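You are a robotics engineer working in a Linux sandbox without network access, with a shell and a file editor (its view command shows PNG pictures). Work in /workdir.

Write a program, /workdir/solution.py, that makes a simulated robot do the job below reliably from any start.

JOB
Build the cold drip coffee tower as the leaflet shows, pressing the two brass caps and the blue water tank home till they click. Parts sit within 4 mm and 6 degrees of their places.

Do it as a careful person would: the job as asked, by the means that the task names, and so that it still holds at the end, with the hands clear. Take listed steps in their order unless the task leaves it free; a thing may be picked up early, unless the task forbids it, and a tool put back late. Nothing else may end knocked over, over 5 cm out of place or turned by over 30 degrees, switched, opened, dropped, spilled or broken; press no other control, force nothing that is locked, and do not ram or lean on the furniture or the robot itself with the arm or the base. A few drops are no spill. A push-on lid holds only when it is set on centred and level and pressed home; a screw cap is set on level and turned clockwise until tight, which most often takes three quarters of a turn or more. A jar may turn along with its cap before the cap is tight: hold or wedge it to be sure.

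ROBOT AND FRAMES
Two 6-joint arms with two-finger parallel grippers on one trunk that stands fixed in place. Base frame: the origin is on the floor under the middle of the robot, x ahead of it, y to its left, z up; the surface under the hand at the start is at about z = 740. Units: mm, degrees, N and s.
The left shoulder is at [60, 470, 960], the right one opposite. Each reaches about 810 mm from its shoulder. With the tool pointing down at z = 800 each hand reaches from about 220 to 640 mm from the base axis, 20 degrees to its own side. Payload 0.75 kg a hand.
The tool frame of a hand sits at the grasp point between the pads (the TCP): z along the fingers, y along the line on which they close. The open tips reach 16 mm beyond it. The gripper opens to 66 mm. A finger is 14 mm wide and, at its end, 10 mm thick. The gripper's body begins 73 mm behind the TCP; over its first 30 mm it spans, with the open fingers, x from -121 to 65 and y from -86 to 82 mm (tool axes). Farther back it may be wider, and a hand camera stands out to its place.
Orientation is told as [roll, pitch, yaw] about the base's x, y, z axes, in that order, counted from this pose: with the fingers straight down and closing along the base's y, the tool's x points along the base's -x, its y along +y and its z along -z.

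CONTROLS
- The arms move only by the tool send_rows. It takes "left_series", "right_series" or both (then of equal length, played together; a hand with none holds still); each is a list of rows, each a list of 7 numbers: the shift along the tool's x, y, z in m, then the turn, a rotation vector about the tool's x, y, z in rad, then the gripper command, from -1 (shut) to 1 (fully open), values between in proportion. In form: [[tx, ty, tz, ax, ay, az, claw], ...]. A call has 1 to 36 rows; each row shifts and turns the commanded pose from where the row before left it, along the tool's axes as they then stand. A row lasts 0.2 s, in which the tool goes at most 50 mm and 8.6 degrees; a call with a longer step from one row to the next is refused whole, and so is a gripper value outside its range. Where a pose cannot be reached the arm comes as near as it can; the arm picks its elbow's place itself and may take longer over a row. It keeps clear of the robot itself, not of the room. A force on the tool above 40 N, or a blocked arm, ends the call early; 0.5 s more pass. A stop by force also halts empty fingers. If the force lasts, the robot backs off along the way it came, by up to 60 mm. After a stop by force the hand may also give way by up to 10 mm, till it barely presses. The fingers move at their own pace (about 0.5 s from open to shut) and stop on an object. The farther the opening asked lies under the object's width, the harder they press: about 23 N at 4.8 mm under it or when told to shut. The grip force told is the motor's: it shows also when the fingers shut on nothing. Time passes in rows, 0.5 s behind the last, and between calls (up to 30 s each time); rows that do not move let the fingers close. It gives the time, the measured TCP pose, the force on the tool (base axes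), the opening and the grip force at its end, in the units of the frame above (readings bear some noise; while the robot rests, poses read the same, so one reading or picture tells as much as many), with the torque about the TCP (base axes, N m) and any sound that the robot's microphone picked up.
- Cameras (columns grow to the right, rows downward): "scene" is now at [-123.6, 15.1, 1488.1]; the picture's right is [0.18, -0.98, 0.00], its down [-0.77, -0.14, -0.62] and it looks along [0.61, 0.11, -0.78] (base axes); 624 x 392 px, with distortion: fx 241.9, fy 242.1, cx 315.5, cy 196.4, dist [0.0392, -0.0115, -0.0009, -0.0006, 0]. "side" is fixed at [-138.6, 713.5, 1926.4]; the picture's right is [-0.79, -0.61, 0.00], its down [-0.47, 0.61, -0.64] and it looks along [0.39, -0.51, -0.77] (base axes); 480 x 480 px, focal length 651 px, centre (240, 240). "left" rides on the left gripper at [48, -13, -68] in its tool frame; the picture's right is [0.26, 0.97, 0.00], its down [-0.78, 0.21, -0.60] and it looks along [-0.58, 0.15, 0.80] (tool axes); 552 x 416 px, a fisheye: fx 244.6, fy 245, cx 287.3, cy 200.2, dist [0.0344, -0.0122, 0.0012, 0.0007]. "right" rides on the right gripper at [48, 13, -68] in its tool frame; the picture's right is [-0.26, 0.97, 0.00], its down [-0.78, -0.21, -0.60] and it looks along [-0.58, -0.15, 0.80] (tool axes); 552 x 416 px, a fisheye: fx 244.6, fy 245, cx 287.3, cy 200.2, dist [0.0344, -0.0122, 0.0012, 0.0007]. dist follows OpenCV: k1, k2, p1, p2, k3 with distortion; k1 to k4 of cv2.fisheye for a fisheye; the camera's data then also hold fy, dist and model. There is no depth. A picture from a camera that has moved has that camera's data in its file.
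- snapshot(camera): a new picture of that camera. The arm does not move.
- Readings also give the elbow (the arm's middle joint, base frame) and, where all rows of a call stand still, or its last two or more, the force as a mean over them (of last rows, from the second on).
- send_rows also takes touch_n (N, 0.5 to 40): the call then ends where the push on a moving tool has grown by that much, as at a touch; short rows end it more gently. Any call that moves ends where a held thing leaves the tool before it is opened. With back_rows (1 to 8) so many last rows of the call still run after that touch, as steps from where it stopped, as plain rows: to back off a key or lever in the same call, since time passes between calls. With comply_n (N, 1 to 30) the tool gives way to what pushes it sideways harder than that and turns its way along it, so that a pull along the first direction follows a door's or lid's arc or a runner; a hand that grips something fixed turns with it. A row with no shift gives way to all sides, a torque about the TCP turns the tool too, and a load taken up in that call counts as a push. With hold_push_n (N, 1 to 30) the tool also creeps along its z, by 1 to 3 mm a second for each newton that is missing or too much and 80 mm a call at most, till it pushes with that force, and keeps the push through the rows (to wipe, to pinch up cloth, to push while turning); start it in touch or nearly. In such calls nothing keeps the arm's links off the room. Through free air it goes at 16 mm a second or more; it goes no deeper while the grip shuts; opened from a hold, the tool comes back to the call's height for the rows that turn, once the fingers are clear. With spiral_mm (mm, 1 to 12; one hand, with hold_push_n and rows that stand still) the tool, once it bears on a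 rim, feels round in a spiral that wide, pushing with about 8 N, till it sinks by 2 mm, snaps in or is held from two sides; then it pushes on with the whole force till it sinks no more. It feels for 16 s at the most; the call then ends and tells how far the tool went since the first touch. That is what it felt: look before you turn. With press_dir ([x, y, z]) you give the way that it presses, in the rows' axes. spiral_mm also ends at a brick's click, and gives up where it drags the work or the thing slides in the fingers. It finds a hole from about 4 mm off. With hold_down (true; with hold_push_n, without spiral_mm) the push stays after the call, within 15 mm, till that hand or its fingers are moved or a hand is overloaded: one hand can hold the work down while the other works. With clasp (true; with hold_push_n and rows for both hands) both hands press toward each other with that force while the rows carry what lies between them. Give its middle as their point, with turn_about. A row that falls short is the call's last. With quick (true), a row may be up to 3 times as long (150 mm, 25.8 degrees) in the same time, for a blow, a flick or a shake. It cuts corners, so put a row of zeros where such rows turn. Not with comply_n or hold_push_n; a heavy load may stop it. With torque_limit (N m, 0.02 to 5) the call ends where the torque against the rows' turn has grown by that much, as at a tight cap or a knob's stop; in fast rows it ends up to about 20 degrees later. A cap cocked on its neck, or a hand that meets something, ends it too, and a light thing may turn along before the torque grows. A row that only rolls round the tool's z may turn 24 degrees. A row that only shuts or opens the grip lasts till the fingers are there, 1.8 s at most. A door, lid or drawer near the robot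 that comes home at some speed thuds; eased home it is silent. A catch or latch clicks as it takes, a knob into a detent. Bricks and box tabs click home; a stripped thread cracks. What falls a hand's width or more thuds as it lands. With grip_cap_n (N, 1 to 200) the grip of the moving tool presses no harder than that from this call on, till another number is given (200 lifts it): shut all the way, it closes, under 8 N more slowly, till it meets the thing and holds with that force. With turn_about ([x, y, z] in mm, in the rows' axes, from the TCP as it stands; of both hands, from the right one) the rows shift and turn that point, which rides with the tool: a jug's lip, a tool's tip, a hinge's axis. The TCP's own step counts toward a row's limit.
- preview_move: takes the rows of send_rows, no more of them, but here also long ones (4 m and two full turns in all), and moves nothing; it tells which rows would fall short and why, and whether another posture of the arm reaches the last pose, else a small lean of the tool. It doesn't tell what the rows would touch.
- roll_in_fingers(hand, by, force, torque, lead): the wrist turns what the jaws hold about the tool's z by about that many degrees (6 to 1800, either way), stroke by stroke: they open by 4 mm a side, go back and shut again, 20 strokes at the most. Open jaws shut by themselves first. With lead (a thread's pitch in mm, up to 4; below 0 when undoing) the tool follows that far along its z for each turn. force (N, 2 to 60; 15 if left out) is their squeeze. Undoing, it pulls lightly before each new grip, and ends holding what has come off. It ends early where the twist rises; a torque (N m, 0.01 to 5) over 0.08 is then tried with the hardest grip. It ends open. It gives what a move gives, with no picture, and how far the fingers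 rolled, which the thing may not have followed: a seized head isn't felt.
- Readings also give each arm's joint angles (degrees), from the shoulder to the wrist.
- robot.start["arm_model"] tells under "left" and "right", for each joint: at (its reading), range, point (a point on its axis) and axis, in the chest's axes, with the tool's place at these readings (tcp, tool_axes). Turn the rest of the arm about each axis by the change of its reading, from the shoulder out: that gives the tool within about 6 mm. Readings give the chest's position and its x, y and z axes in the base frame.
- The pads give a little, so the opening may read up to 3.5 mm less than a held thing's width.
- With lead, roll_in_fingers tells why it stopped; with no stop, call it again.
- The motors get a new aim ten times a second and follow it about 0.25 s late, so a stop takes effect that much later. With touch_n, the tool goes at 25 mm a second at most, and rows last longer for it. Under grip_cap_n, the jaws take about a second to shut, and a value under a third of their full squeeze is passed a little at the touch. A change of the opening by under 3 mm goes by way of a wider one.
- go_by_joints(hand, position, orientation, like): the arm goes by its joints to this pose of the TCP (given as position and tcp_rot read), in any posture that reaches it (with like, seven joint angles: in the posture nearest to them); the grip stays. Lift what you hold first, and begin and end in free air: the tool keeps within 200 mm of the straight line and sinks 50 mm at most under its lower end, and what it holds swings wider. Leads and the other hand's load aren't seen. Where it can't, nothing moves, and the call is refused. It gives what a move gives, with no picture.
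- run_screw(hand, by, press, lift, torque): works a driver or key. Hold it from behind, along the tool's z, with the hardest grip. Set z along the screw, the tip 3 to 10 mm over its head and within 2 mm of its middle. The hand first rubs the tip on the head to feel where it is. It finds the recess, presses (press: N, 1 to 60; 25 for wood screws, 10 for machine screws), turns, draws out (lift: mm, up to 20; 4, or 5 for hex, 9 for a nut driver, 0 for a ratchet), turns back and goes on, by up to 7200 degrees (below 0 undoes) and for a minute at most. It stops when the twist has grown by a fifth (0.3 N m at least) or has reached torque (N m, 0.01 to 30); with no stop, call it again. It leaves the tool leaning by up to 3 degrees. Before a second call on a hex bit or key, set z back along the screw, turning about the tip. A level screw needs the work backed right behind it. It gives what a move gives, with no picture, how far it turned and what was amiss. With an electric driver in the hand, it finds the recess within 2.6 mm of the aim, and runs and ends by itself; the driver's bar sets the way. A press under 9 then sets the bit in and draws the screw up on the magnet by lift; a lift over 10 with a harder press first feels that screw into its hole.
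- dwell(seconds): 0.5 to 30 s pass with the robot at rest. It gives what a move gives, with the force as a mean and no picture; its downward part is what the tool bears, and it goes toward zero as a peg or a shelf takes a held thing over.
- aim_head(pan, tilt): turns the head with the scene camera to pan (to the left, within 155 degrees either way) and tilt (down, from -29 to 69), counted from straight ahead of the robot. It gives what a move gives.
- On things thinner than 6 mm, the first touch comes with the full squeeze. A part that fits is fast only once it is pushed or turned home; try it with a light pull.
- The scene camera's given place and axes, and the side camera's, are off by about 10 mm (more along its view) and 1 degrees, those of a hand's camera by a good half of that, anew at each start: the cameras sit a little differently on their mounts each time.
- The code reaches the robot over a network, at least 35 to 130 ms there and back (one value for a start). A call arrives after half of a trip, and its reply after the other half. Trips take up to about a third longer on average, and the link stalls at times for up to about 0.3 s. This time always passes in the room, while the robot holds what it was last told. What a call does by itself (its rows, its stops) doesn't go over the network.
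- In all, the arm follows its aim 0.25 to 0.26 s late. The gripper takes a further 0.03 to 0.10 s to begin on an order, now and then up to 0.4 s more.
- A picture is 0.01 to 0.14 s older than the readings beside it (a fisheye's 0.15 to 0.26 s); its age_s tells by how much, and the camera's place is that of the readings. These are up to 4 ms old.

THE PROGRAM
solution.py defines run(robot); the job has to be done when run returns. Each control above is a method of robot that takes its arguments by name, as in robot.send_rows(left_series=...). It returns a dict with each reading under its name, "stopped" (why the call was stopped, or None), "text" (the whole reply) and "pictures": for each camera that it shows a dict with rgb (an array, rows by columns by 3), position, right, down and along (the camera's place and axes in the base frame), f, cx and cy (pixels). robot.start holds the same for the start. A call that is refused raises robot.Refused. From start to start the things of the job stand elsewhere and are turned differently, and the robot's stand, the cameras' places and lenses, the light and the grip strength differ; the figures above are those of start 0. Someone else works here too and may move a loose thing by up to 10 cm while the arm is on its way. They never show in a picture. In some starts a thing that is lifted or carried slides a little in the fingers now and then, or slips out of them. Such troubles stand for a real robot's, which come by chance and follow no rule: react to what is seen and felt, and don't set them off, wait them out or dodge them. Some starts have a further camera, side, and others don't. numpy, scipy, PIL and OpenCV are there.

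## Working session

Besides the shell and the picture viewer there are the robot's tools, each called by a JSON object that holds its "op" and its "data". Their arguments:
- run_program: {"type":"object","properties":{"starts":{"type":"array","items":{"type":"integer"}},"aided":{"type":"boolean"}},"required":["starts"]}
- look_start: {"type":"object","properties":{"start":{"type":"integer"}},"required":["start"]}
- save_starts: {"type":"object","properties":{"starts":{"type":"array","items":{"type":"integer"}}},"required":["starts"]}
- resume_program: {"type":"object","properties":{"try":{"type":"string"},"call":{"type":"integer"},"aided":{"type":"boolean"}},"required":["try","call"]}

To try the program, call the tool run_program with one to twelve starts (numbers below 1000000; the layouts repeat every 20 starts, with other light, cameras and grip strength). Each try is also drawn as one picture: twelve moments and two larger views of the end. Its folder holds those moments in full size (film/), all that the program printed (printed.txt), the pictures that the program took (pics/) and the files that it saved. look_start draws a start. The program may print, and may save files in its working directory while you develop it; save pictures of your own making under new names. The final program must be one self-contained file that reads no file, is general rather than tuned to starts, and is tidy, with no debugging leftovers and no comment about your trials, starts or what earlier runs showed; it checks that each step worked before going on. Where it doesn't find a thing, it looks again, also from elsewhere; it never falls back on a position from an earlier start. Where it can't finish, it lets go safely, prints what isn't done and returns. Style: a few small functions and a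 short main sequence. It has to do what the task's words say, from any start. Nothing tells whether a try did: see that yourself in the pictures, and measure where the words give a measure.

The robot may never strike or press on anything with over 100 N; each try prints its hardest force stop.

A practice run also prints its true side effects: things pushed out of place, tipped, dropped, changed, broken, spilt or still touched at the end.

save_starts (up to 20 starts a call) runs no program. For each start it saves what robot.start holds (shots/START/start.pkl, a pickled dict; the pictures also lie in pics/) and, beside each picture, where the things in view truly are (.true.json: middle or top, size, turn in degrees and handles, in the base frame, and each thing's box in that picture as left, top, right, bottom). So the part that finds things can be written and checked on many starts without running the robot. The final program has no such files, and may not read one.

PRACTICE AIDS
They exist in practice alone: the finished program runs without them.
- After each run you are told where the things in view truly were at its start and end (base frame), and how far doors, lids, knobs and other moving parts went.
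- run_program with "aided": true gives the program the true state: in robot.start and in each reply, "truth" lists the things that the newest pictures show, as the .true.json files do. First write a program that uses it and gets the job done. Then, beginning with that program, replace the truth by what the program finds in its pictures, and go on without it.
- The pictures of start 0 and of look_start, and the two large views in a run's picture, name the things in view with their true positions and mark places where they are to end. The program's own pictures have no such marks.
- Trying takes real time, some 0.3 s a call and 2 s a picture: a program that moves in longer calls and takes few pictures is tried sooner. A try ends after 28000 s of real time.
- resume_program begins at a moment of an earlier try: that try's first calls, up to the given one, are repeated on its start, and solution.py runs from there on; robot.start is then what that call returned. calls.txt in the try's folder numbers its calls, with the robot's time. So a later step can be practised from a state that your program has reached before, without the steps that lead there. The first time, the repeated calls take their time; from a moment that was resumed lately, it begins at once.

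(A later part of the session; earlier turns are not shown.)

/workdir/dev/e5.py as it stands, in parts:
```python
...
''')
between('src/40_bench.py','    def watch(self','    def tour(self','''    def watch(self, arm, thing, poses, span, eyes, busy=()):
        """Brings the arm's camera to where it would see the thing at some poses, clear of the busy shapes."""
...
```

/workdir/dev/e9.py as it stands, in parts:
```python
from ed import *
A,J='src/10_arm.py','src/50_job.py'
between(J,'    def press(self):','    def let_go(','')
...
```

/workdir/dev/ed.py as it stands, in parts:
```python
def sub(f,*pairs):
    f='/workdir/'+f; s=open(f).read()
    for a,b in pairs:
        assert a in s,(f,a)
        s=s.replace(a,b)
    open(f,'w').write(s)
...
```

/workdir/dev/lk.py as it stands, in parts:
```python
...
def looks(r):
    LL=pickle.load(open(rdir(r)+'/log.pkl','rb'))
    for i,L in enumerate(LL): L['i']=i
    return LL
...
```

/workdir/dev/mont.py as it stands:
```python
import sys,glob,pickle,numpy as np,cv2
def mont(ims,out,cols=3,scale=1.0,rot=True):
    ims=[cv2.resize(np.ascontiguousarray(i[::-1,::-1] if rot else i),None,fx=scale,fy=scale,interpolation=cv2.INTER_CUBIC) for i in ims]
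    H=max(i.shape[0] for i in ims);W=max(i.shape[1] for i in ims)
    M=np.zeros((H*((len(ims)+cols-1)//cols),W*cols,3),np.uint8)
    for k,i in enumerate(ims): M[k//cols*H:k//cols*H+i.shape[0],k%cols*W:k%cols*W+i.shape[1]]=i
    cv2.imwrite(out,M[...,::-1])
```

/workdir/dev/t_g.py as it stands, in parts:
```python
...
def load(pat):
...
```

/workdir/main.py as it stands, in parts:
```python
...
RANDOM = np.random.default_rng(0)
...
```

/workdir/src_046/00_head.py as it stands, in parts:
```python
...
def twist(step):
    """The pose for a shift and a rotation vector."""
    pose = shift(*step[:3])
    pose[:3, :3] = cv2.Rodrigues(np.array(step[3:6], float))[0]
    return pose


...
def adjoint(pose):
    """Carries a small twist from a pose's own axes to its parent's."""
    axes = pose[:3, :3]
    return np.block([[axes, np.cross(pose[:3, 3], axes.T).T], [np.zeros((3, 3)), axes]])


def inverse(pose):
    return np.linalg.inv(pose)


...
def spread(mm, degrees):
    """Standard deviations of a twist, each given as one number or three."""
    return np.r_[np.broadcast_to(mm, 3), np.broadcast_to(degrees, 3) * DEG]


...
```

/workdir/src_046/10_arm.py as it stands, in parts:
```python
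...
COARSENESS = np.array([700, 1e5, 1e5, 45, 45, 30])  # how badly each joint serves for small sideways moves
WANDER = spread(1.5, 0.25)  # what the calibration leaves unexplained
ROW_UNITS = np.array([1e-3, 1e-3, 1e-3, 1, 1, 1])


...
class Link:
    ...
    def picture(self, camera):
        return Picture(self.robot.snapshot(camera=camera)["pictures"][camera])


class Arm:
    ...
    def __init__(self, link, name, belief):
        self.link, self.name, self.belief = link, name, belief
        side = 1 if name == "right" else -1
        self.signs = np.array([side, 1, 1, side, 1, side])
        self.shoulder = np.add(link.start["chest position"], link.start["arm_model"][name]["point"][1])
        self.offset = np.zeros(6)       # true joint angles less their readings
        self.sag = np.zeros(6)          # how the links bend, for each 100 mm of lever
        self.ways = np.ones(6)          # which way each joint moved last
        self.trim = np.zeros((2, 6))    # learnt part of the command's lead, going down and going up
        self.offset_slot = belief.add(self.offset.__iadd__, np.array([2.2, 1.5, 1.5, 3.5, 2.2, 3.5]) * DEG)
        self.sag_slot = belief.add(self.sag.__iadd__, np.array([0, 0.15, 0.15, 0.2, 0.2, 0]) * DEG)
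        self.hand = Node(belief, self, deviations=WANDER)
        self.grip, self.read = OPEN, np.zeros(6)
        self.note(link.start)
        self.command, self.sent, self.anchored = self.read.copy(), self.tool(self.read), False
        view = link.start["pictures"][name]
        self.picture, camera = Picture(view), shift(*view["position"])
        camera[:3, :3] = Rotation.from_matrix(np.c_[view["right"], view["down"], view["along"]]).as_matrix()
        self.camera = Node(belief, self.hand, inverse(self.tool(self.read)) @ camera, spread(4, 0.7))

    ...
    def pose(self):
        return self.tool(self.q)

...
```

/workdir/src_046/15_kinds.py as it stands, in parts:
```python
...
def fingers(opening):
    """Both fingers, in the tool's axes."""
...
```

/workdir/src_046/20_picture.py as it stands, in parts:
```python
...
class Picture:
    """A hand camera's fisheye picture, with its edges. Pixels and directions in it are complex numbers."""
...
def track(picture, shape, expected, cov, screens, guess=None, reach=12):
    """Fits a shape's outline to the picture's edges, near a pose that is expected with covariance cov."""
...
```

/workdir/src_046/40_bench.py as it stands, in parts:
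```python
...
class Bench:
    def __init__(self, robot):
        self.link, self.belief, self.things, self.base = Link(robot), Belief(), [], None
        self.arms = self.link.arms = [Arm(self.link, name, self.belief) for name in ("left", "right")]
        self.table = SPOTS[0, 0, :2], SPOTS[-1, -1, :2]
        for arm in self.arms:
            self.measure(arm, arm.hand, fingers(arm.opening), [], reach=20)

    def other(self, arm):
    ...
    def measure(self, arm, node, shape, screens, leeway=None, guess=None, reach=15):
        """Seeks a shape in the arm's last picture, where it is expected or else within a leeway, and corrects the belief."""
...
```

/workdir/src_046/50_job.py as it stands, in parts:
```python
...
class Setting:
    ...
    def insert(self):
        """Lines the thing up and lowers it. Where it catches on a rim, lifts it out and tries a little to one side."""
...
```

```bash
cd /workdir; cat src/30_plan.py; cat dev/h.py; cat dev/t_m.py
```

```text
# ---------------------------------------------------------------- planning

def gaps(points, obstacles, most=40):
    """How far each set of points (sets, points, 3) stays from the table, the robot's platform, the walls and the obstacles."""
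    x, y, z = np.ascontiguousarray(np.moveaxis(points, -1, 0), np.float32)
    mounts = np.maximum(np.sqrt((x - 60) ** 2 + (abs(y) - 470) ** 2) - 90, z - 1020)
    gap = np.minimum(np.minimum(mounts, np.maximum(x - 172, z - 840)).min(1), most)
    low, high = (np.array([end(values, 1) for values in (x, y, z)]).T for end in (np.min, np.max))
    gap = np.min([gap, low[:, 2] - TABLE, 890 - high[:, 0], 610 - high[:, 1], 610 + low[:, 1]], 0)
    for shape, pose in obstacles:
        corners = np.float32(apply(pose, shape.corners))
        least, greatest = corners.min(0) - most, corners.max(0) + most
        near = np.flatnonzero(((low < greatest) & (high > least)).all(1) & (gap > -5))
        sets, which = np.nonzero(np.all([(values[near] > a) & (values[near] < b) for values, a, b in zip((x, y, z), least, greatest)], 0))
        if len(sets):
            own = apply(np.float32(inverse(pose)), points[near[sets], which])
            np.minimum.at(gap, near[sets], np.min([hull.heights(own).max(0) for hull in shape.hulls], 0).astype(gap.dtype))
    return gap


def hand_points(opening):
    return HAND_SKIN + np.outer(HAND_SPREAD * opening, [0, 1, 0])


def room_for(kind):
    """The opening that passes round a thing."""
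    return min(kind.width + 22, OPEN)


def strain(q):
    """How awkward joint angles are: outstretched, near a limit or the wrist's singular point, or twisted."""
    spare = np.minimum((q - LOWEST) / DEG - [4, 4, 3, 4, 3, 4], (HIGHEST - q) / DEG - [4, 0.8, 4, 4, 4, 4])
    near = np.maximum(1 - spare / [16, 10, 28, 16, 16, 16], 0)
    cost = 5 * (near ** 2).sum(-1) + (q[..., 3] / (90 * DEG)) ** 2 + (q[..., 5] / (150 * DEG)) ** 2
    return np.where((spare > 0).all(-1), cost, np.inf)


def grips(kind, headroom):
    """The ways to hold a kind so high above the table, as hand poses in its own axes, and a cost for each."""
    tilts = np.arange(-kind.tilt, kind.tilt + 1, 3 if kind.round else 7)
    tilts, leans = np.array(list(product(tilts, [0] if kind.round else [-16, -8, 0, 8, 16]))).T
    depths = min(kind.depth, headroom - 2.5) + kind.width / 2 * np.abs(np.sin(leans * DEG))
    poses = shift(0, 0, kind.pinch) @ turn(0, leans * DEG) @ turn(1, -tilts * DEG) @ TOOL_DOWN @ shift(-2, 0, depths - 16)
    return poses, ((tilts - 15) / 40) ** 2 + (leans / 10) ** 2


def spins(kind):
    return turn(2, np.arange(0, 360, 10 if kind.round else 180) * DEG)


def raised(kind, hand):
    """The hand lifted till its open fingers are clear of the thing, or the held thing is clear of its place."""
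    return shift(0, 0, max(min(kind.height - kind.pinch, 20) + kind.depth, kind.entry) + 18) @ hand


def visit_costs(arm, kind, hands, obstacles, least):
    """What it costs to take or leave a thing with the hand at each pose: infinite where it can't be done."""
    stations = np.stack([hands, raised(kind, hands)], -3)
    q = arm.solve(stations)
    costs = strain(q - arm.offset).mean(-1) + (np.ptp(q[..., 3], axis=-1) / (20 * DEG)) ** 2
    costs = np.where(np.isnan(costs), np.inf, costs)
    able = np.isfinite(costs)
    if able.any():
        poses, points = np.float32(stations[able].reshape(-1, 4, 4)), np.float32(hand_points(room_for(kind)))
        tips, rest = (gaps(apply(poses, points[some]), obstacles, 20) for some in (points[:, 2] > -20, points[:, 2] <= -20))
        forearm = gaps(apply(np.float32(arm.frames(q[able].reshape(-1, 6))[1]), np.float32(FOREARM_SKIN)), obstacles, 26)
        gap = np.min([tips + 4, rest, forearm - 6], 0).reshape(-1, 2).min(1)
        costs[able] += np.where(gap > least, (np.maximum(20 - gap, 0) / 7) ** 2, np.inf)
    return costs


@dataclass
class Spot:
    """A place on the bare table."""
    place: np.ndarray
    drop: float = 0
    supports: tuple = ()

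    def pose(self):
        return self.place


@dataclass
class Carry:
    """A way to take a thing somewhere: the arm, its hand's pose in the thing's axes, and the thing's goal."""
    cost: float
    arm: Arm = None
    grip: np.ndarray = None
    goal: Spot = None


def cheapest(carries):
    return min(carries, key=lambda carry: carry.cost, default=Carry(np.inf))


def carry_costs(arm, kind, pose, holds, obstacles, least=4):
    """The least cost of each hold at a pose of the thing, and the turn about its axis that gives it."""
    hands = pose @ spins(kind) @ holds[:, None]
    costs = visit_costs(arm, kind, hands, obstacles, least)
    if lean_of(pose) > 20 * DEG:
        costs += (hands[..., 2, 1] / 0.1) ** 2
    return costs.min(1), spins(kind)[costs.argmin(1)]


def plan_carry(arms, kind, start, goal, obstacles):
    """The cheapest way for one of the arms to carry a thing from a pose to a goal."""
    end, best = shift(0, 0, goal.drop) @ goal.pose(), Carry(np.inf)
    holds, costs = grips(kind, min(apply(pose, [0, 0, kind.pinch])[2] for pose in (start, end)) - TABLE)
    for arm in arms:
        taking, spin = carry_costs(arm, kind, start, holds, obstacles)
        able = np.flatnonzero(costs + taking < best.cost)
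        if len(able):
            total = (costs + taking)[able] + carry_costs(arm, kind, end, holds[able], obstacles)[0]
            if total.min() < best.cost:
                best = Carry(total.min(), arm, (spin @ holds)[able[total.argmin()]], goal)
    return best


def free_spots(arms, kind, table, obstacles):
    """A few spots on the table with room for a kind, those that both arms reach best first."""
    places, radius = np.array(list(product(range(300, 600, 15), range(-330, 331, 15), [TABLE + 100])), float), 55 if kind.round else 100
    ring = [(r * np.cos(a), r * np.sin(a), z) for r, a, z in product(np.linspace(10, radius, 4), np.arange(16) * np.pi / 8, (6, 28))]
    free = gaps(places[:, None] + ring, [(shape, shift(0, 0, 100) @ pose) for shape, pose in obstacles])
    far = np.max([norm(places[:, :2] - arm.shoulder[:2], axis=1) for arm in arms], 0)
    merit, spots = np.where((free > 0) & within(table, places, radius), np.minimum(free, 25) * 3 - far, -np.inf), []
    while len(spots) < 5 and np.isfinite(merit.max()):
        place = places[merit.argmax()]
        merit[norm(places - place, axis=1) < 70] = -np.inf
        spots += [Spot(shift(place[0], place[1], TABLE) @ turn(2, yaw * DEG)) for yaw in ([0] if kind.round else [0, 45, 90, 135])]
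    return spots


def plan_relay(arms, kind, start, goal, table, obstacles):
    """The first of two carries that take a thing to its goal by way of a free spot. One on its head is laid on its side there."""
    best, taken, spots = Carry(np.inf), kind, free_spots(arms, kind, table, obstacles)
    if lean_of(start) > 120 * DEG:
        radius, low, _, high = kind.barrel
        taken = replace(kind, pinch=(3 * low + high) / 4, tilt=180)
        lying = shift(0, 0, radius) @ turn(1, np.pi / 2) @ shift(0, 0, -taken.pinch)
        spots = [Spot(spot.place @ turn(2, yaw * DEG) @ lying) for spot, yaw in product(spots, range(0, 360, 45))]
    for spot in spots:
        first = plan_carry(arms, taken, start, spot, obstacles)
        if first.cost < best.cost:
            first.cost += plan_carry(arms, kind, spot.pose(), goal, obstacles).cost
            best = cheapest([best, first])
    return best


def unseen(arm, hand, points, screens):
    """The share of the points that the camera would not see, with the hand at a pose."""
    camera = hand @ arm.camera.local
    covered = [hidden(apply(inverse(pose), points), apply(inverse(pose), camera[:3, 3]), shape, grow)
               for shape, pose, grow in [(fingers(OPEN), hand, 2)] + [(*screen, 0) for screen in screens]]
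    return np.any([~arm.picture.shows(arm.picture.project(apply(inverse(camera), points))), *covered], 0).mean()


def plan_view(arm, points, span, obstacles, screens, eyes):
    """A pose of the hand from which its camera sees the points from about a span away, and from another side than eyes."""
    middle = points.mean(0)
    turns, dips, spans, aims = np.array(list(product(np.arange(-180, 180, 12), (0, 10, 20, 35, 50, 65), (130, 160, 200, 250, 320, 400), (68, 80, 92)))).T
    hands = (shift(*middle) @ turn(2, turns * DEG) @ turn(1, dips * DEG) @ shift(-spans, 0, 0) @ turn(1, -aims * DEG) @ TOOL_DOWN
             @ shift(*-arm.camera.local[:3, 3]))
    costs = strain(arm.solve(hands) - arm.offset) + np.abs(spans - span) / 30 + ((dips - 10) / 30) ** 2 + (aims - 68) / 50
    for eye in eyes:
        costs += 6 * np.cos(turns * DEG - np.arctan2(*(middle - eye)[1::-1])) ** 2
    able, best = np.flatnonzero(np.isfinite(costs)), (np.inf, None)
    gap = gaps(body_points(arm, arm.solve(hands[able]), np.zeros((0, 3))), obstacles)
    costs[able] += np.where(gap > 18, (40 - gap) / 5, np.inf)
    for k in np.argsort(costs):
        if costs[k] < best[0]:
            best = min(best, (costs[k] + 15 * unseen(arm, hands[k], points, screens), hands[k]), key=lambda pair: pair[0])
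    if best[1] is None:
        raise Trouble("there is no place to look from")
    return best[1]


def body_points(arm, path, load):
    """Points on the hand, its load and the forearm, for each set of joint angles."""
    _, elbow, _, tool = arm.frames(path)
    return np.float32(np.concatenate([apply(tool, np.vstack([hand_points(arm.grip), load])), apply(elbow, FOREARM_SKIN)], 1))


def paced(arm, stops, step):
    """Joint angles through the stops, so that the hand goes about a step at a time, and gently at the ends."""
    fine = np.vstack([np.linspace(a, b, 20) for a, b in zip(stops, stops[1:])])
    lengths = np.maximum(norm(np.diff(arm.tool(fine)[:, :3, 3], axis=0), axis=1), 280 * np.abs(np.diff(fine, axis=0)).max(1))
    along = np.r_[0, np.cumsum(lengths)]
    share = np.linspace(0, 1, int(1.3 * along[-1] / step) + 3)[1:]
    share -= 0.45 * np.sin(2 * np.pi * share) / (2 * np.pi)
    return np.array([np.interp(share * along[-1], along, angles) for angles in fine.T]).T


def plan_route(arm, goal, load, obstacles, room):
    """Joint angles that bring the hand and its load, well clear of everything, to a pose with at least so much room."""
    ends = np.array([arm.hand.pose(), goal])
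    first, last = arm.q, arm.solve(goal)
    if np.isnan(last).any():
        raise Trouble("the place is out of reach")
    here, there = gaps(body_points(arm, np.array([first, last]), load), obstacles)
    if there < room:
        raise Trouble("the hand has no room there")
    least, best = min(here - 3, there - 3, 10), (np.inf, None)
    for attempt in range(200):
        inward = (arm.shoulder - ends[:, :3, 3]) * [1, 1, 0]
        moves = (RANDOM.uniform(0, 1, (2, 1)) * UP + RANDOM.uniform(-0.1, 0.7, (2, 1)) * inward / norm(inward, axis=1, keepdims=True)
                 + RANDOM.normal(0, 0.1, (2, 3))) * min(30 * attempt, 250)
        stops = np.array([first, *arm.solve(shift(*moves.T) @ ends), last]) if attempt else np.array([first, last])
        stops = stops[~np.isnan(stops).any(1)]
        path = paced(arm, stops, 20)
        gap = gaps(body_points(arm, path, load), obstacles)
        crowding = np.sum((np.maximum(35 - gap, 0) / 10) ** 2)
        if gap.min() > least and len(path) / 3 + crowding < best[0]:
            best = (len(path) / 3 + crowding, stops)
        if best[1] is not None and (attempt > 25 or gap.min() > 35):
            return paced(arm, best[1], 32)
    raise Trouble("there is no clear way")
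"dev harness: runs main.run with logging only (truth, if there, is used for the log alone)"
import os; os.environ['OPENBLAS_NUM_THREADS']='1'
import sys,pickle,time,re,traceback,cProfile,resource; sys.path[:0]=['/workdir/dev','/workdir']
import main
from main import *
np.set_printoptions(precision=1,suppress=True,linewidth=220)
KINDS={k.name:k for k in [BASE]+PARTS}
def kname(n):
    w=n.split()
    if w[1]=='tower' and w[0] in('dark','pale'): return w[0]+' '+w[2]
    return 'filter' if 'filter' in n else w[-1]
PROFILE=False
class G: start=None; stop=9999; notes=[]; ev=[]; depth=0; pics=[]; npk=0; n=0; truth=[]; looks=[]; known={}; f=None; bench=None; t=0
def log(s,ev=False):
    if G.f is None: G.f=open('detail.txt','w')
    s=re.sub(r'\[ +','[',re.sub(r' +',' ',s)).replace(' ]',']'); G.f.write(('* ' if ev else '')+f'c{G.n} {s}\n'); G.f.flush()
main.print=lambda s:log('PRINT '+s,True)
class Rec:
    def __init__(s,robot): s.robot=robot; s.start=robot.start; s.Refused=robot.Refused
    def __getattr__(s,n):
        f=getattr(s.robot,n)
        def g(**kw):
            if G.n>=G.stop: raise SystemExit
            r=f(**kw); G.n+=1; G.t=r['text'].split('t: ')[1].split()[0] if 't: ' in r['text'] else G.t
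            if n=='snapshot': keep_pic(r['pictures'][kw['camera']])
            if n=='snapshot': G.truth=r.get('truth',[]); watch_truth()
            for l in r['text'].split('\n'):
                if not re.match(r'(t:|hardest press|stops so far|left_|right_|chest|head pan|taken|(left|right) joints allow)',l): log('TEXT '+l[:150],'snap' not in l)
            return r
        return g
def watch_truth():
    held=[t.kind.name for t in (G.bench.things if G.bench else []) if t.parent and not isinstance(t.parent,Thing)]
    for t in G.truth:
        k=kname(t['name']); L=G.known.setdefault(k,[]); c=np.array(t['centre']); d=[norm(c-p) for p in L]
        if len(L)<(2 if 'post' in k or k=='cap' else 1) and min(d,default=99)>8: L.append(c); continue
        i=int(np.argmin(d))
        if d[i]>4 and k not in held and k!=getattr(G,'just',None): log(f'MOVED {k} {L[i]} -> {c} tilt {t["tilt"]}',True)
        if d[i]>4 and len(L)>1 and k in held:
            h=[x for x in G.bench.things if x.kind.name==k and x.parent and not isinstance(x.parent,Thing)]; i=getattr(G,'hi',i) if getattr(G,'hk',None) is h[0] else i; G.hi,G.hk=i,h[0]
        L[i]=c
    G.just=held[0] if held else None
def true_of(th):
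    c=apply(th.pose(),[0,0,th.kind.height/2]); T=[t for t in G.truth if kname(t['name'])==th.kind.name]
    return min(T,key=lambda t:norm(t['centre']-c)) if T else None
def vs(th):
    t=true_of(th)
    return f" e{apply(th.pose(),[0,0,th.kind.height/2])-t['centre']} lean {lean_of(th.pose())/DEG:.1f}/{t['tilt']} foot {t['foot_top_z'][0]-740:.0f}" if t else ''
_look=Bench.look
def look(b,arm,focus=None):
    G.bench=b; G.notes=[]; before=arm.camera.pose(); p0=focus.pose() if focus else None; G.sup={}; fit=_look(b,arm,focus); d=untwist(inverse(before)@arm.camera.pose())
    fr=sys._getframe(1)
    while fr.f_code.co_name in('g','sight','glance','<listcomp>'): fr=fr.f_back
    S=fr.f_locals.get('self'); S=S if isinstance(S,Setting) else None; s=f'L{len(G.looks)} {fr.f_code.co_name} {arm.name[0]} j{norm(d[:3]):.1f}/{norm(d[3:])/DEG:.1f}'; ev=False
    if focus:
        u=untwist(inverse(p0)@focus.pose()); s+=f' {focus.kind.name} {fit.support:.2f}/{fit.count} d{norm(u[:3]):.1f}/{norm(u[3:5])/DEG:.1f}'+vs(focus); ev=norm(u[:3])>9
        if S: s+=f' off {S.off()[:3,3]} mis {S.misfit():.1f}'
        elif 'carry' in fr.f_locals: u=untwist(inverse(arm.hand.pose())@focus.pose()@fr.f_locals['carry'].grip); s+=f' rel {u[:3]} {u[3:]/DEG}'
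        s+=f' op {arm.opening} F{np.round(arm.force)}' if arm.opening<64 else ''
    else: s+=' '+' '.join(f'{t.kind.name[0]}{t.kind.name[-3:]}:{f.support:.2f}' for t,f in G.sup.items() if f.count>20)
    log(s,ev)
    G.looks.append(dict(notes=G.notes,h=arm.name,n=G.n,cam=arm.camera.pose(),hand=arm.hand.pose(),opening=arm.opening,truth=G.truth,fn=fr.f_code.co_name,q=arm.q,read=arm.read,ways=arm.ways.copy(),command=arm.command.copy(),force=arm.force,
        focus=b.things.index(focus) if focus else None,things=[(t.kind.name,t.pose(),G.sup[t].support if t in G.sup else None,t.parent is arm.hand,t.placed,t.lost) for t in b.things]))
    return fit
Bench.look=look
_measure=Bench.measure
def measure(b,arm,node,*a,**k):
    fit=_measure(b,arm,node,*a,**k)
    if isinstance(node,Thing) and hasattr(G,'sup'): G.sup[node]=fit
    return fit
Bench.measure=measure
def wrapf(owner,name,before=None,after=None):
    f=getattr(owner,name)
    def g(*a,**k):
        if before: before(*a)
        r=f(*a,**k)
        if after: after(r,*a)
        return r
    setattr(owner,name,g)
def tilt_of(P): return np.arccos(-P[2,2])/DEG
wrapf(main,'fit_part',lambda b,k,s:log(f'== {k.name} t{G.t} cpu{time.process_time():.0f}'))
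wrapf(main,'take',lambda b,t,c:log(f'take {t.kind.name} {c.arm.name} cost {c.cost:.1f} {"RELAY" if isinstance(c.goal,Spot) else ""} at {t.pose()[:3,3]} lean {lean_of(t.pose())/DEG:.0f} hand tilt {tilt_of(t.pose()@c.grip):.0f}/{tilt_of(c.grip):.0f}'))
wrapf(main,'find',None,lambda r,k,v,*a:log(f'find {k.name} {r[1]:.2f} {apply(r[0],k.middle)} tilt {lean_of(r[0])/DEG:.0f} views {len(v)}'))
wrapf(Bench,'search',lambda b,t:log(f'search {t.kind.name}'),lambda r,b,t:log(f'found {t.kind.name}'+vs(t),True))
wrapf(main,'leave',lambda b:log('leave '+', '.join(f'{a.name} {a.offset/DEG}' for a in b.arms)))
def keep_pic(p,flush=False):
    if p is not None: G.pics.append(dict({k:v for k,v in p.items() if k!='rgb'},jpg=cv2.imencode('.jpg',np.ascontiguousarray(p['rgb'][...,::-1]),[cv2.IMWRITE_JPEG_QUALITY,95,cv2.IMWRITE_JPEG_SAMPLING_FACTOR,cv2.IMWRITE_JPEG_SAMPLING_FACTOR_444])[1]))
    if len(G.pics)==100 or flush: pickle.dump(G.pics,open(f'shots{G.npk}.pkl','wb')); G.npk+=1; G.pics=[]
def idx(n): return None if n is None else n.parent.name if isinstance(n.parent,Arm) else n.slot.start//6
def event(owner,name,args):
    f=getattr(owner,name)
    def g(s,*a,**k):
        if not G.depth: G.ev.append((name,)+args(s,*a,**k))
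        elif name=='note': G.notes.append((name,)+args(s,*a,**k))
        G.depth+=1
        try: return f(s,*a,**k)
        finally: G.depth-=1
    setattr(owner,name,g)
event(Arm,'note',lambda s,r:(s.name,{k:v for k,v in r.items() if k.startswith(s.name+'_')},s.ways.copy(),getattr(s,'command',np.zeros(6)).copy(),s.grip))
event(Bench,'look',lambda s,arm,focus=None:(arm.name,idx(focus),len(G.looks),[(idx(t),t.kind.name,t.lost,t.placed) for t in s.things]))
event(Bench,'measure',lambda s,arm,node,*a,guess=None,**k:(arm.name,idx(node),None if guess is None else inverse(arm.camera.pose())@guess))
for n in('waver','shake'): event(Thing,n,lambda s,*mm:(idx(s),*mm))
event(Thing,'grasp',lambda s,arm:(idx(s),arm.name))
event(Thing,'lay',lambda s,pose:(idx(s),pose,G.bench.base.pose()))
event(Thing,'rest',lambda s,parent,pose,*mm:(idx(s),idx(parent),pose,mm,s.pose(),G.bench.base.pose()))
event(Thing,'put',lambda s,parent,pose:(idx(s),idx(parent),pose))
event(Thing,'loosen',lambda s,dev:(idx(s),dev))
class P(pickle.Pickler):
    def persistent_id(s,o): return o.name if isinstance(o,Kind) else 'link' if isinstance(o,Link) else 'pic' if isinstance(o,Picture) else None
def checkpoint(b,what,obj=None):
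    with open(f'ck{G.n}_{what}.pkl','wb') as f: P(f).dump((b,obj))
def restore(robot,path):
    link=Link(robot)
    class U(pickle.Unpickler):
        def persistent_load(s,i): return link if i=='link' else None if i=='pic' else KINDS[i]
    b,obj=U(open(path,"rb")).load(); link.arms=b.arms; G.bench=b
    for a in b.arms:
        if hasattr(robot,"snapshot"): a.picture=link.picture(a.name)
    return b,obj
wrapf(main,'fit_part',lambda b,k,s:checkpoint(b,k.name.replace(' ','')))
wrapf(Setting,'insert',lambda s:s.kind in(PALE_SHELF,CAP,TANK,FILTER) and checkpoint(s.bench,'enter'+s.kind.name.replace(' ',''),s))
def finish(b):
    steps=STEPS[sum(t.placed for t in b.things)-1:]
    try:
        while steps: main.fit_part(b,steps[0][0],Site(b,*steps[0])); steps=steps[1:]
    except Trouble as t: log(f'PRINT Not done {t}',True)
    main.leave(b)
def run(robot,job=None):
    t0=time.time(); cv2.setNumThreads(1); pr=cProfile.Profile()
    import ctypes
        for n in('scipy_openblas_set_num_threads64_','scipy_openblas_set_num_threads','openblas_set_num_threads'):
            if hasattr(ctypes.CDLL(l),n): getattr(ctypes.CDLL(l),n)(1)
    if PROFILE: pr.enable()
    try: (job or main.run)(Rec(robot))
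    except SystemExit: pass
    except Exception: log('CRASH '+traceback.format_exc()[-900:],True)
    log(f'END looks {len(G.looks)} t{G.t} wall {time.time()-t0:.0f} cpu {time.process_time():.0f} mem {resource.getrusage(0).ru_maxrss//1000}',True); PROFILE and pr.dump_stats('prof.out'); pickle.dump(G.looks,open('log.pkl','wb')); keep_pic(None,True)
    pickle.dump(dict(ev=G.ev,start=dict(robot.start,pictures={h:robot.start['pictures'].get(h) for h in('left','right')})),open('events.pkl','wb'))
"mount calibration: first fit against consensus"
from lk import *
COV=np.diag(spread(4,.7)**2)
def sets():
    for d in sorted(glob.glob('/workdir/runs/04[026]*')):
        r=d.split('/')[-1]; LL=looks(r); E=pickle.load(open(d+'/events.pkl','rb'))
        class Rb: start=E['start']
        for n in('left','right'):
            arm=Arm(Link(Rb),n,Belief()); T=[L for L in LL if L['h']==n and L['fn']=='tour'][:9]
            yield r,n,arm.camera.local,(Rb.start['pictures'][n],arm.opening),[(data(r,L),L['opening']) for L in T],inverse(T[0]['hand'])@T[0]['cam'],[inverse(L['hand'])@L['cam'] for L in LL if L['h']==n][-1]
if __name__=='__main__':
    D=list(sets()); pickle.dump(D,open('/tmp/mount.pkl','wb'))
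    for r,n,nom,first,T,used,last in D:
        cov=adjoint(nom)@COV@adjoint(nom).T
        F=[track(Picture(d),fingers(o),inverse(nom),cov,[],None,20) for d,o in T]; P=np.array([inverse(f.pose)[:3,3] for f in F]); m=np.median(P,0)
        print(r[-3:],n[0],'med',m-nom[:3,3],'out',(norm(P-m,axis=1)>2).sum(),'used',used[:3,3]-m,'last',last[:3,3]-m,'sup %.2f'%np.median([f.support for f in F]),'<<<' if norm(used[:3,3]-m)>2.5 else '')
```

```bash
cd /workdir/dev; export OPENBLAS_NUM_THREADS=1; ls -la /tmp/mount.pkl; cat lk.py; cat > t_m2.py <<'E'
from lk import *
import time
D=pickle.load(open('/tmp/mount.pkl','rb'))
COV=np.diag(spread(4,.7)**2)
ref=[]
for r,n,nom,first,T,used,last in D:
    cov=adjoint(nom)@COV@adjoint(nom).T
    F=[track(Picture(d),fingers(o),inverse(nom),cov,[],None,20) for d,o in T]; P=np.array([inverse(f.pose)[:3,3] for f in F]); m=np.median(P,0)
    ref.append(m)
pickle.dump(ref,open('/tmp/mountref.pkl','wb'))
E_=np.array([ (d[2][:3,:3].T@(m-d[2][:3,3])) for d,m in zip(D,ref)])
print('cam axes err mean/std',E_.mean(0),E_.std(0),E_.min(0),E_.max(0))
for h in('left','right'):
    e=E_[[d[1]==h for d in D]]; print(h,e.mean(0),e.std(0))
E
python3 t_m2.py
```

```text
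-rw-r--r-- 1 agent agent 507046371 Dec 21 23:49 /tmp/mount.pkl
"logged looks of a run"
import sys,pickle,json,glob; sys.path[:0]=['/workdir/dev','/workdir']
import main
from main import *
from mont import mont
np.set_printoptions(precision=1,suppress=True,linewidth=200)
KINDS={k.name:k for k in [BASE]+PARTS}
def rdir(r): return sorted(glob.glob(f'/workdir/runs/{r}*'))[-1]
def looks(r):
    LL=pickle.load(open(rdir(r)+'/log.pkl','rb'))
    for i,L in enumerate(LL): L['i']=i
    return LL
@lru_cache(6)
def pack(r,k): return pickle.load(open(f'{rdir(r)}/shots{k}.pkl','rb'))
def data(r,L):
    i=L if isinstance(L,int) else L['i']; d=pack(r,i//100)[i%100]; return dict(d,rgb=cv2.imdecode(d['jpg'],1)[...,::-1].copy())
def draw(r,L,scale=1,only=None,gam=.8,crop=None,marks=True):
    d=data(r,L); pic=Picture(d); back=inverse(L['cam']); im=cv2.resize((255*(d['rgb']/255)**gam).astype(np.uint8),None,fx=scale,fy=scale,interpolation=cv2.INTER_CUBIC)
    for i,(k,p,s,held,placed,lost) in enumerate(L['things']):
        if not marks or lost or (only is not None and k not in only and i!=L['focus']) or norm((back@p)[:3,3])>500: continue
        sc=[(fingers(L['opening']),back@L['hand'])]+[(KINDS[t[0]].shape,back@t[1]) for j,t in enumerate(L['things']) if j!=i and not t[5] and not KINDS[t[0]].clear]
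        P,_=visible_outline(pic,KINDS[k].shape,back@p,sc)
        for u,v in pairs(pic.project(apply(back@p,P)))[::2]: cv2.circle(im,(int(round((u+.5)*scale-.5)),int(round((v+.5)*scale-.5))),0 if scale<2 else 1,(0,255,0) if i==L['focus'] else (255,0,0),-1)
    if crop:
        k,p=L['things'][L['focus']][:2]; c=(pairs(pic.project(apply(back@p,[KINDS[k].middle])))[0]*scale).astype(int); w=int(crop*scale)
        im=np.pad(im,((w,w),(w,w),(0,0)))[max(c[1],0):max(c[1],0)+2*w,max(c[0],0):max(c[0],0)+2*w]
    return im
if __name__=='__main__':
    r=sys.argv[1]; LL=looks(r); o=dict(a.split('=') for a in sys.argv[2:] if '=' in a); ids=[int(a) for a in sys.argv[2:] if '=' not in a]
    mont([draw(r,LL[i],float(o.get('s',1)),crop=int(o.get('c',0)),marks=int(o.get('m',1))) for i in ids],'/workdir/v/a.png',int(o.get('cols',3)))
cam axes err mean/std [0.2 0.8 0.9] [3.1 3.2 6.7] [ -7.7  -8.5 -11.5] [ 9.6  8.8 15.7]
left [-0.8  1.1  1.9] [3.  2.8 6.5]
right [ 1.1  0.5 -0. ] [3.  3.5 6.8]
```

```bash
cd /workdir/dev; export OPENBLAS_NUM_THREADS=1; cat > t_m3.py <<'E'
from lk import *
import time
D=pickle.load(open('/tmp/mount.pkl','rb')); ref=pickle.load(open('/tmp/mountref.pkl','rb'))
SD=spread((3.5,3.5,7),.7)
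def multi(pic,o,nom,n,reach):
    cov=adjoint(nom)@np.diag(SD**2)@adjoint(nom).T
    cov=adjoint(inverse(inverse(nom)))@np.diag(SD**2)@adjoint(nom).T
    F=[track(pic,fingers(o),inverse(nom),cov,[],inverse(nom@twist(SD*RANDOM.normal(size=6)*(k>0))),reach) for k in range(n)]
    return F
t=time.time(); R=[]
for (r,n,nom,first,T,used,last),m in zip(D,ref):
    for j,(d,o) in enumerate([first]+T[:2]):
        F=multi(Picture(d),o,nom,16,20); e=np.array([norm(inverse(f.pose)[:3,3]-m) for f in F]); s=np.array([f.support for f in F])
        R.append((e[0],e[s[:4].argmax()],e[s[:8].argmax()],e[s.argmax()],(e<2).mean()))
        if e[s.argmax()]>2 or (e<2).mean()<.4: print(r[-3:],n[0],j,'best err %.1f sup %.2f'%(e[s.argmax()],s.max()),'share ok %.2f'%(e<2).mean(),'ok sup %.2f'%(s[e<2].max() if (e<2).any() else 0),'wrong sup %.2f'%(s[e>3].max() if (e>3).any() else 0))
R=np.array(R); print((R[:,:4]>2).sum(0),len(R),np.median(R,0),time.time()-t)
E
python3 t_m3.py
```

```text
[1 0 0 0] 204 [0.1 0.1 0.1 0.1 0.9] 96.40356016159058
```

```bash
cd /workdir/dev; export OPENBLAS_NUM_THREADS=1; cat ed.py; cat > /tmp/e1.py <<'E'
import sys; sys.path.insert(0,'/workdir/dev')
from ed import *
sub('src/10_arm.py',("""WANDER = spread(1.5, 0.25)  # what the calibration leaves unexplained
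""","""WANDER = spread(1.5, 0.25)  # what the calibration leaves unexplained
MOUNTING = spread((3.5, 3.5, 7), 0.7)  # how far a hand's camera sits from its given place
"""),("@ camera, spread(4, 0.7))","@ camera, MOUNTING)"))
sub('src/40_bench.py',("""            self.measure(arm, arm.hand, fingers(arm.opening), [], reach=20)
""","""            self.learn_mounting(arm)

    def learn_mounting(self, arm):
        \"\"\"Learns how the camera sits on the hand, by the best of several fits of the fingers in its picture.\"\"\"
        shape, given, root = fingers(arm.opening), inverse(arm.camera.local), adjoint(arm.camera.local) * MOUNTING
        fits = [track(arm.picture, shape, given, root @ root.T, [], given @ twist(root @ RANDOM.normal(size=6)), 20) for _ in range(10)]
        self.measure(arm, arm.hand, shape, [], guess=arm.camera.pose() @ max(fits, key=lambda fit: fit.support).pose, reach=2)
"""))
E
cd /workdir; python3 /tmp/e1.py; python3 build.py; ls runs | grep 046; grep -n "" runs/046_start325/detail.txt | cut -c1-200 | sed -n 1,110p
```

```text
def sub(f,*pairs):
    f='/workdir/'+f; s=open(f).read()
    for a,b in pairs:
        assert a in s,(f,a)
        s=s.replace(a,b)
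    open(f,'w').write(s)
def between(f,a,b,new):
    f='/workdir/'+f; s=open(f).read(); i=s.index(a); j=s.index(b,i+1) if b else len(s)
    open(f,'w').write(s[:i]+new+s[j:])
046_start320
046_start321
046_start322
046_start323
046_start324
046_start325
046_start326
046_start331
046_start333
046_start334
046_start335
046_start338
1:c6 L0 tour l j0.0/0.0 
2:c6 find base 0.16 [492.6 -172. 760.9] tilt 0 views 1
3:c8 L1 tour l j0.0/0.0 
4:c8 find base 0.09 [260.9 492. 760.9] tilt 0 views 1
5:c10 L2 tour l j0.0/0.0 
6:c10 find base 0.44 [488.3 -164.8 760.9] tilt 0 views 1
7:c12 L3 tour l j5.2/4.3 base:0.90
8:c14 L4 tour l j0.0/0.0 
9:c16 L5 tour l j0.0/0.0 
10:c18 L6 tour l j0.0/0.0 
11:c20 L7 tour l j4.8/2.0 base:0.88
12:c22 L8 tour l j0.0/0.0 
13:c24 L9 tour l j0.0/0.0 
14:c26 L10 tour l j0.0/0.0 
15:c29 L11 tour r j0.0/0.0 
16:c29 find base 0.68 [481.1 -163.4 760.9] tilt 0 views 1
17:c31 L12 tour r j0.5/0.2 base:0.92
18:c33 L13 tour r j4.4/1.3 base:0.91
19:c35 L14 tour r j5.2/0.7 base:0.90
20:c37 L15 tour r j2.2/0.3 base:0.92
21:c39 L16 tour r j1.9/0.1 base:0.85
22:c41 L17 tour r j0.9/0.1 base:0.91
23:c43 L18 tour r j0.6/0.1 base:0.91
24:c45 L19 tour r j0.0/0.0 
25:c45 find leaflet 0.68 [756.6 -315.4 870.] tilt 0 views 16
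26:c45 find dark shelf 0.76 [498.5 -395. 758.5] tilt 0 views 16
27:c45 find pale shelf 0.80 [587.6 -378.1 758.5] tilt 0 views 16
28:c45 find rails 0.40 [542.7 -388.2 747.] tilt 0 views 16
29:c45 find stand 0.78 [389.2 -346.9 751.2] tilt 0 views 16
30:c45 find dark post 0.47 [666.1 264.8 799.5] tilt 0 views 16
31:c45 find dark post 0.45 [695. 317.5 799.5] tilt 0 views 16
32:c45 find pale post 0.40 [634. 212. 802.] tilt 0 views 16
33:c45 find pale post 0.40 [604.4 160. 802.] tilt 0 views 16
34:c45 find rack 0.48 [650.8 237.5 746.] tilt 0 views 16
35:c45 find dish 0.58 [489.5 77. 748.5] tilt 0 views 16
36:c45 find lid 0.49 [453.5 296.1 753.] tilt 0 views 16
37:c45 find nozzle 0.73 [310.1 -273.7 757.] tilt 0 views 16
38:c45 find cap 0.65 [321.3 -134.7 750.] tilt 0 views 16
39:c45 find cap 0.48 [414.4 -12.1 750.8] tilt 167 views 16
40:c45 find funnel 0.35 [386.9 63. 770.] tilt 0 views 16
41:c45 find tank 0.56 [351.7 -472.7 776.] tilt 0 views 16
42:c45 find filter 0.36 [388.3 208. 754.] tilt 0 views 16
43:c45 find beaker 0.33 [642.4 25.1 775.] tilt 0 views 16
44:c45 search pale post
45:c48 L20 close_views l j6.4/1.5 dost:0.81 dost:0.79 post:0.68 dish:0.96 bker:0.26
46:c50 L21 close_views l j2.1/1.7 dost:0.75 dost:0.67 post:0.41 llid:0.79 bker:0.50
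47:c53 L22 close_views r j7.0/1.3 dost:0.71 dost:0.60 post:0.43 bker:0.62
48:c53 find pale post 0.25 [653.7 204. 766.2] tilt 97 views 3
49:c56 L23 tour l j4.1/0.9 base:0.86 post:0.70 dish:0.97 llid:0.62 ccap:0.90 ccap:0.89 fnel:0.67 fter:0.57 bker:0.41
50:c58 L24 tour l j1.8/0.3 dish:0.95 llid:0.59 ccap:0.84 fnel:0.74 fter:0.51
51:c60 L25 tour l j2.6/1.0 post:0.72 dish:0.95 ccap:0.67 ccap:0.56 fnel:0.71
52:c62 L26 tour l j2.6/0.7 dost:0.77 dost:0.77 post:0.45 llid:0.49 fnel:0.78 fter:0.88 bker:0.49
53:c64 L27 tour l j1.0/0.0 base:0.87 dost:0.72 dost:0.76 post:0.48 bker:0.58
54:c66 L28 tour l j2.7/0.1 dost:0.87 dost:0.84 post:0.47 dish:0.97 bker:0.39
55:c68 L29 tour l j3.6/0.6 llid:0.82
56:c70 L30 tour l j0.9/0.3 llid:0.79
57:c73 L31 tour r j2.6/1.0 base:0.91 delf:0.80 post:0.53 dish:0.81 ccap:0.93 fnel:0.79 bker:0.43
58:c75 L32 tour r j1.0/0.1 base:0.90 dish:0.87 nzle:0.93 ccap:0.87 ccap:0.88 fnel:0.82
59:c77 L33 tour r j1.5/0.4 base:0.89 dish:0.73 ccap:0.89 fnel:0.79
60:c79 L34 tour r j1.7/0.2 base:0.92 delf:0.85 pelf:0.92 ccap:0.90 ccap:0.87 fnel:0.83 tank:0.73
61:c81 L35 tour r j2.5/0.3 base:0.84 post:0.72 dish:0.91 bker:0.43
62:c83 L36 tour r j1.2/0.2 base:0.91 delf:0.90 pelf:0.96
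63:c85 L37 tour r j0.9/0.1 base:0.92 delf:0.86 pelf:0.95
64:c87 L38 tour r j0.9/0.2 delf:0.88 pelf:0.94 nzle:0.96 ccap:0.79 tank:0.60
65:c87 find pale post 0.28 [630.3 215.4 802.] tilt 0 views 19
66:c90 L39 close_views l j2.8/0.8 dost:0.80 dost:0.78 post:0.64 dish:0.96 bker:0.30
67:c92 L40 close_views l j1.9/0.8 dost:0.72 dost:0.71 post:0.56 llid:0.77 bker:0.56
68:c95 L41 close_views r j2.4/0.7 dost:0.71 dost:0.65 post:0.41 bker:0.60
69:c95 find pale post 0.30 [619.9 221.7 802.] tilt 0 views 22
70:c98 L42 tour l j3.1/0.5 base:0.91 dost:0.89 post:0.86 dish:0.98 llid:0.72 ccap:0.92 fnel:0.72 bker:0.50
71:c100 L43 tour l j0.6/0.4 dish:0.96 llid:0.72 ccap:0.87 fnel:0.74 fter:0.96
72:c102 L44 tour l j1.6/0.8 post:0.69 dish:0.96 ccap:0.66 ccap:0.70 fnel:0.71
73:c104 L45 tour l j3.9/0.6 dost:0.83 dost:0.85 post:0.42 dish:0.97 llid:0.78 ccap:0.80 fnel:0.76 fter:0.90
74:c106 L46 tour l j1.3/0.3 base:0.85 dost:0.84 dost:0.80 post:0.50 bker:0.54
75:c108 L47 tour l j2.6/0.4 dost:0.85 dost:0.84 post:0.60 dish:0.96 bker:0.16
76:c110 L48 tour l j1.9/0.2 dost:0.89 post:0.81
77:c112 L49 tour l j2.6/0.5 llid:0.79
78:c115 L50 tour r j2.3/0.6 base:0.91 pelf:0.92 post:0.52 dish:0.92 ccap:0.93 fnel:0.79 bker:0.37
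79:c117 L51 tour r j0.9/0.1 base:0.91 nzle:0.92 ccap:0.86 ccap:0.87 fnel:0.82 tank:0.71
80:c119 L52 tour r j0.9/0.1 base:0.87 dish:0.80 ccap:0.89 fnel:0.82
81:c121 L53 tour r j1.2/0.1 base:0.93 delf:0.84 pelf:0.91 nzle:0.96 ccap:0.87 tank:0.66
82:c123 L54 tour r j0.8/0.2 base:0.89 post:0.97 dish:0.88 bker:0.38
83:c125 L55 tour r j1.5/0.2 base:0.81 delf:0.90 pelf:0.95 bker:0.30
84:c127 L56 tour r j0.5/0.1 base:0.91 delf:0.88 pelf:0.96
85:c129 L57 tour r j0.5/0.1 base:0.89 delf:0.88 pelf:0.93 tank:0.55
86:c129 find pale post 0.36 [528.8 -375.4 750.5] tilt 90 views 38
87:c131 L58 close_views r j1.7/0.2 delf:0.86 pelf:0.94 nzle:0.85
88:c133 L59 close_views r j1.4/0.1 base:0.94 delf:0.90 pelf:0.93
89:c136 L60 close_views l j1.2/0.4 base:0.89 delf:0.75 pelf:0.86 nzle:0.82
90:c136 find pale post 0.28 [637.7 214.1 802.] tilt 0 views 22
91:c138 L61 tour l j2.7/0.5 base:0.87 dost:0.79 post:0.46 dish:0.98 llid:0.80 ccap:0.88 ccap:0.91 fnel:0.67 bker:0.46
92:c140 L62 tour l j0.7/0.3 dish:0.95 llid:0.76 ccap:0.76 ccap:0.88 fnel:0.74 fter:0.82
93:c142 L63 tour l j1.6/0.5 base:0.79 post:0.73 dish:0.96 ccap:0.63 ccap:0.80 fnel:0.65 bker:0.53
94:c144 L64 tour l j3.1/0.6 dost:0.81 dost:0.82 post:0.47 llid:0.82 ccap:0.76 fnel:0.82 fter:0.91 bker:0.50
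95:c146 L65 tour l j3.4/0.4 base:0.87 post:0.73 bker:0.59
96:c148 L66 tour l j2.1/0.3 dost:0.79 dost:0.85 post:0.48 dish:0.97 bker:0.35
97:c150 L67 tour l j2.0/1.1 dost:0.80 dost:0.79 llid:0.80 fter:0.69
98:c152 L68 tour l j2.1/0.4 llid:0.85
99:c155 L69 tour r j0.8/0.3 base:0.89 dish:0.94 nzle:0.93 ccap:0.87 ccap:0.93
100:c157 L70 tour r j0.8/0.1 base:0.85 dish:0.80 ccap:0.86 fnel:0.81
101:c159 L71 tour r j0.7/0.1 base:0.93 delf:0.86 pelf:0.90 nzle:0.97 ccap:0.87 tank:0.68
102:c161 L72 tour r j1.5/0.2 base:0.91 pelf:0.93 post:0.57 dish:0.94 bker:0.45
103:c163 L73 tour r j0.6/0.1 base:0.88 delf:0.89 pelf:0.95
104:c165 L74 tour r j0.6/0.1 base:0.90 delf:0.88 pelf:0.94
105:c167 L75 tour r j1.2/0.1 base:0.83 delf:0.88 pelf:0.95 nzle:0.97 ccap:0.82 tank:0.65
106:c167 find pale post 0.33 [528.6 -377.2 750.6] tilt 90 views 37
107:c169 L76 close_views r j1.3/0.2 delf:0.87 pelf:0.95 nzle:0.87
108:c171 L77 close_views r j1.4/0.1 base:0.94 delf:0.90 pelf:0.93
109:c174 L78 close_views l j1.2/0.6 base:0.85 delf:0.75 pelf:0.85 nzle:0.87
110:c174 find pale post 0.44 [576.1 -381.5 777.5] tilt 72 views 22
```

```bash
cd /workdir/dev; export OPENBLAS_NUM_THREADS=1; python3 lk.py 046_start325 20 21 22 26 27 28 s=1 cols=3; python3 - <<'E'
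import sys; sys.path.insert(0,'/workdir/dev')
from lk import *
LL=looks('046_start325')
for t in LL[20]['truth']: print(t['name'],t['centre'],t['tilt'])
for i in(19,20,21,22,28,47): print(i,[(t[0],t[1][:3,3]) for t in LL[i]['things'] if 'post' in t[0] or 'rack' in t[0]])
E
```

```text
coffee tower base [481.0, -160.0, 759.0] 0
dark tower post [692.0, 314.0, 811.0] 0
pale tower post [636.0, 212.0, 802.0] 0
dark tower post [664.0, 263.0, 811.0] 0
pale tower post [608.0, 161.0, 802.0] 0
dark tower shelf [496.0, -399.0, 758.0] 0
pale tower shelf [585.0, -381.0, 758.0] 0
small glass beaker [642.0, 23.0, 775.0] 0
amber coffee funnel [384.0, 60.0, 770.0] 0
steel filter disc [401.0, 212.0, 754.0] 0
white drip dish [488.0, 75.0, 748.0] 0
brass drip nozzle [307.0, -277.0, 757.0] 0
wooden tank lid [464.0, 298.0, 753.0] 0
brass post cap [318.0, -137.0, 750.0] 0
brass post cap [412.0, -13.0, 750.0] 0
blue water tank [349.0, -477.0, 776.0] 0
19 []
20 [('dark post', array([669.2, 264. , 740.1])), ('dark post', array([694.5, 316.7, 740. ])), ('pale post', array([634., 212., 752.])), ('pale post', array([606.5, 163.1, 752. ])), ('rack', array([650.8, 237.5, 740. ]))]
21 [('dark post', array([665.7, 266.7, 740.2])), ('dark post', array([694.1, 318.2, 740. ])), ('pale post', array([634., 212., 752.])), ('pale post', array([609.9, 163.9, 752.2])), ('rack', array([650.8, 237.5, 740. ]))]
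22 [('dark post', array([665.9, 266.5, 740.3])), ('dark post', array([694.3, 318. , 740. ])), ('pale post', array([634., 212., 752.])), ('pale post', array([610.1, 163.5, 752.2])), ('rack', array([650.8, 237.5, 740. ]))]
28 [('dark post', array([665.3, 265.5, 740.5])), ('dark post', array([693.4, 317. , 740. ])), ('pale post', array([634., 212., 752.])), ('pale post', array([608.8, 162.5, 752.4])), ('rack', array([650.8, 237.5, 740. ]))]
47 [('dark post', array([666.4, 265.5, 740.8])), ('dark post', array([695. , 317.2, 740. ])), ('pale post', array([630.3, 215.4, 752. ])), ('pale post', array([609.2, 162.4, 753. ])), ('rack', array([650.8, 237.5, 740. ]))]
```

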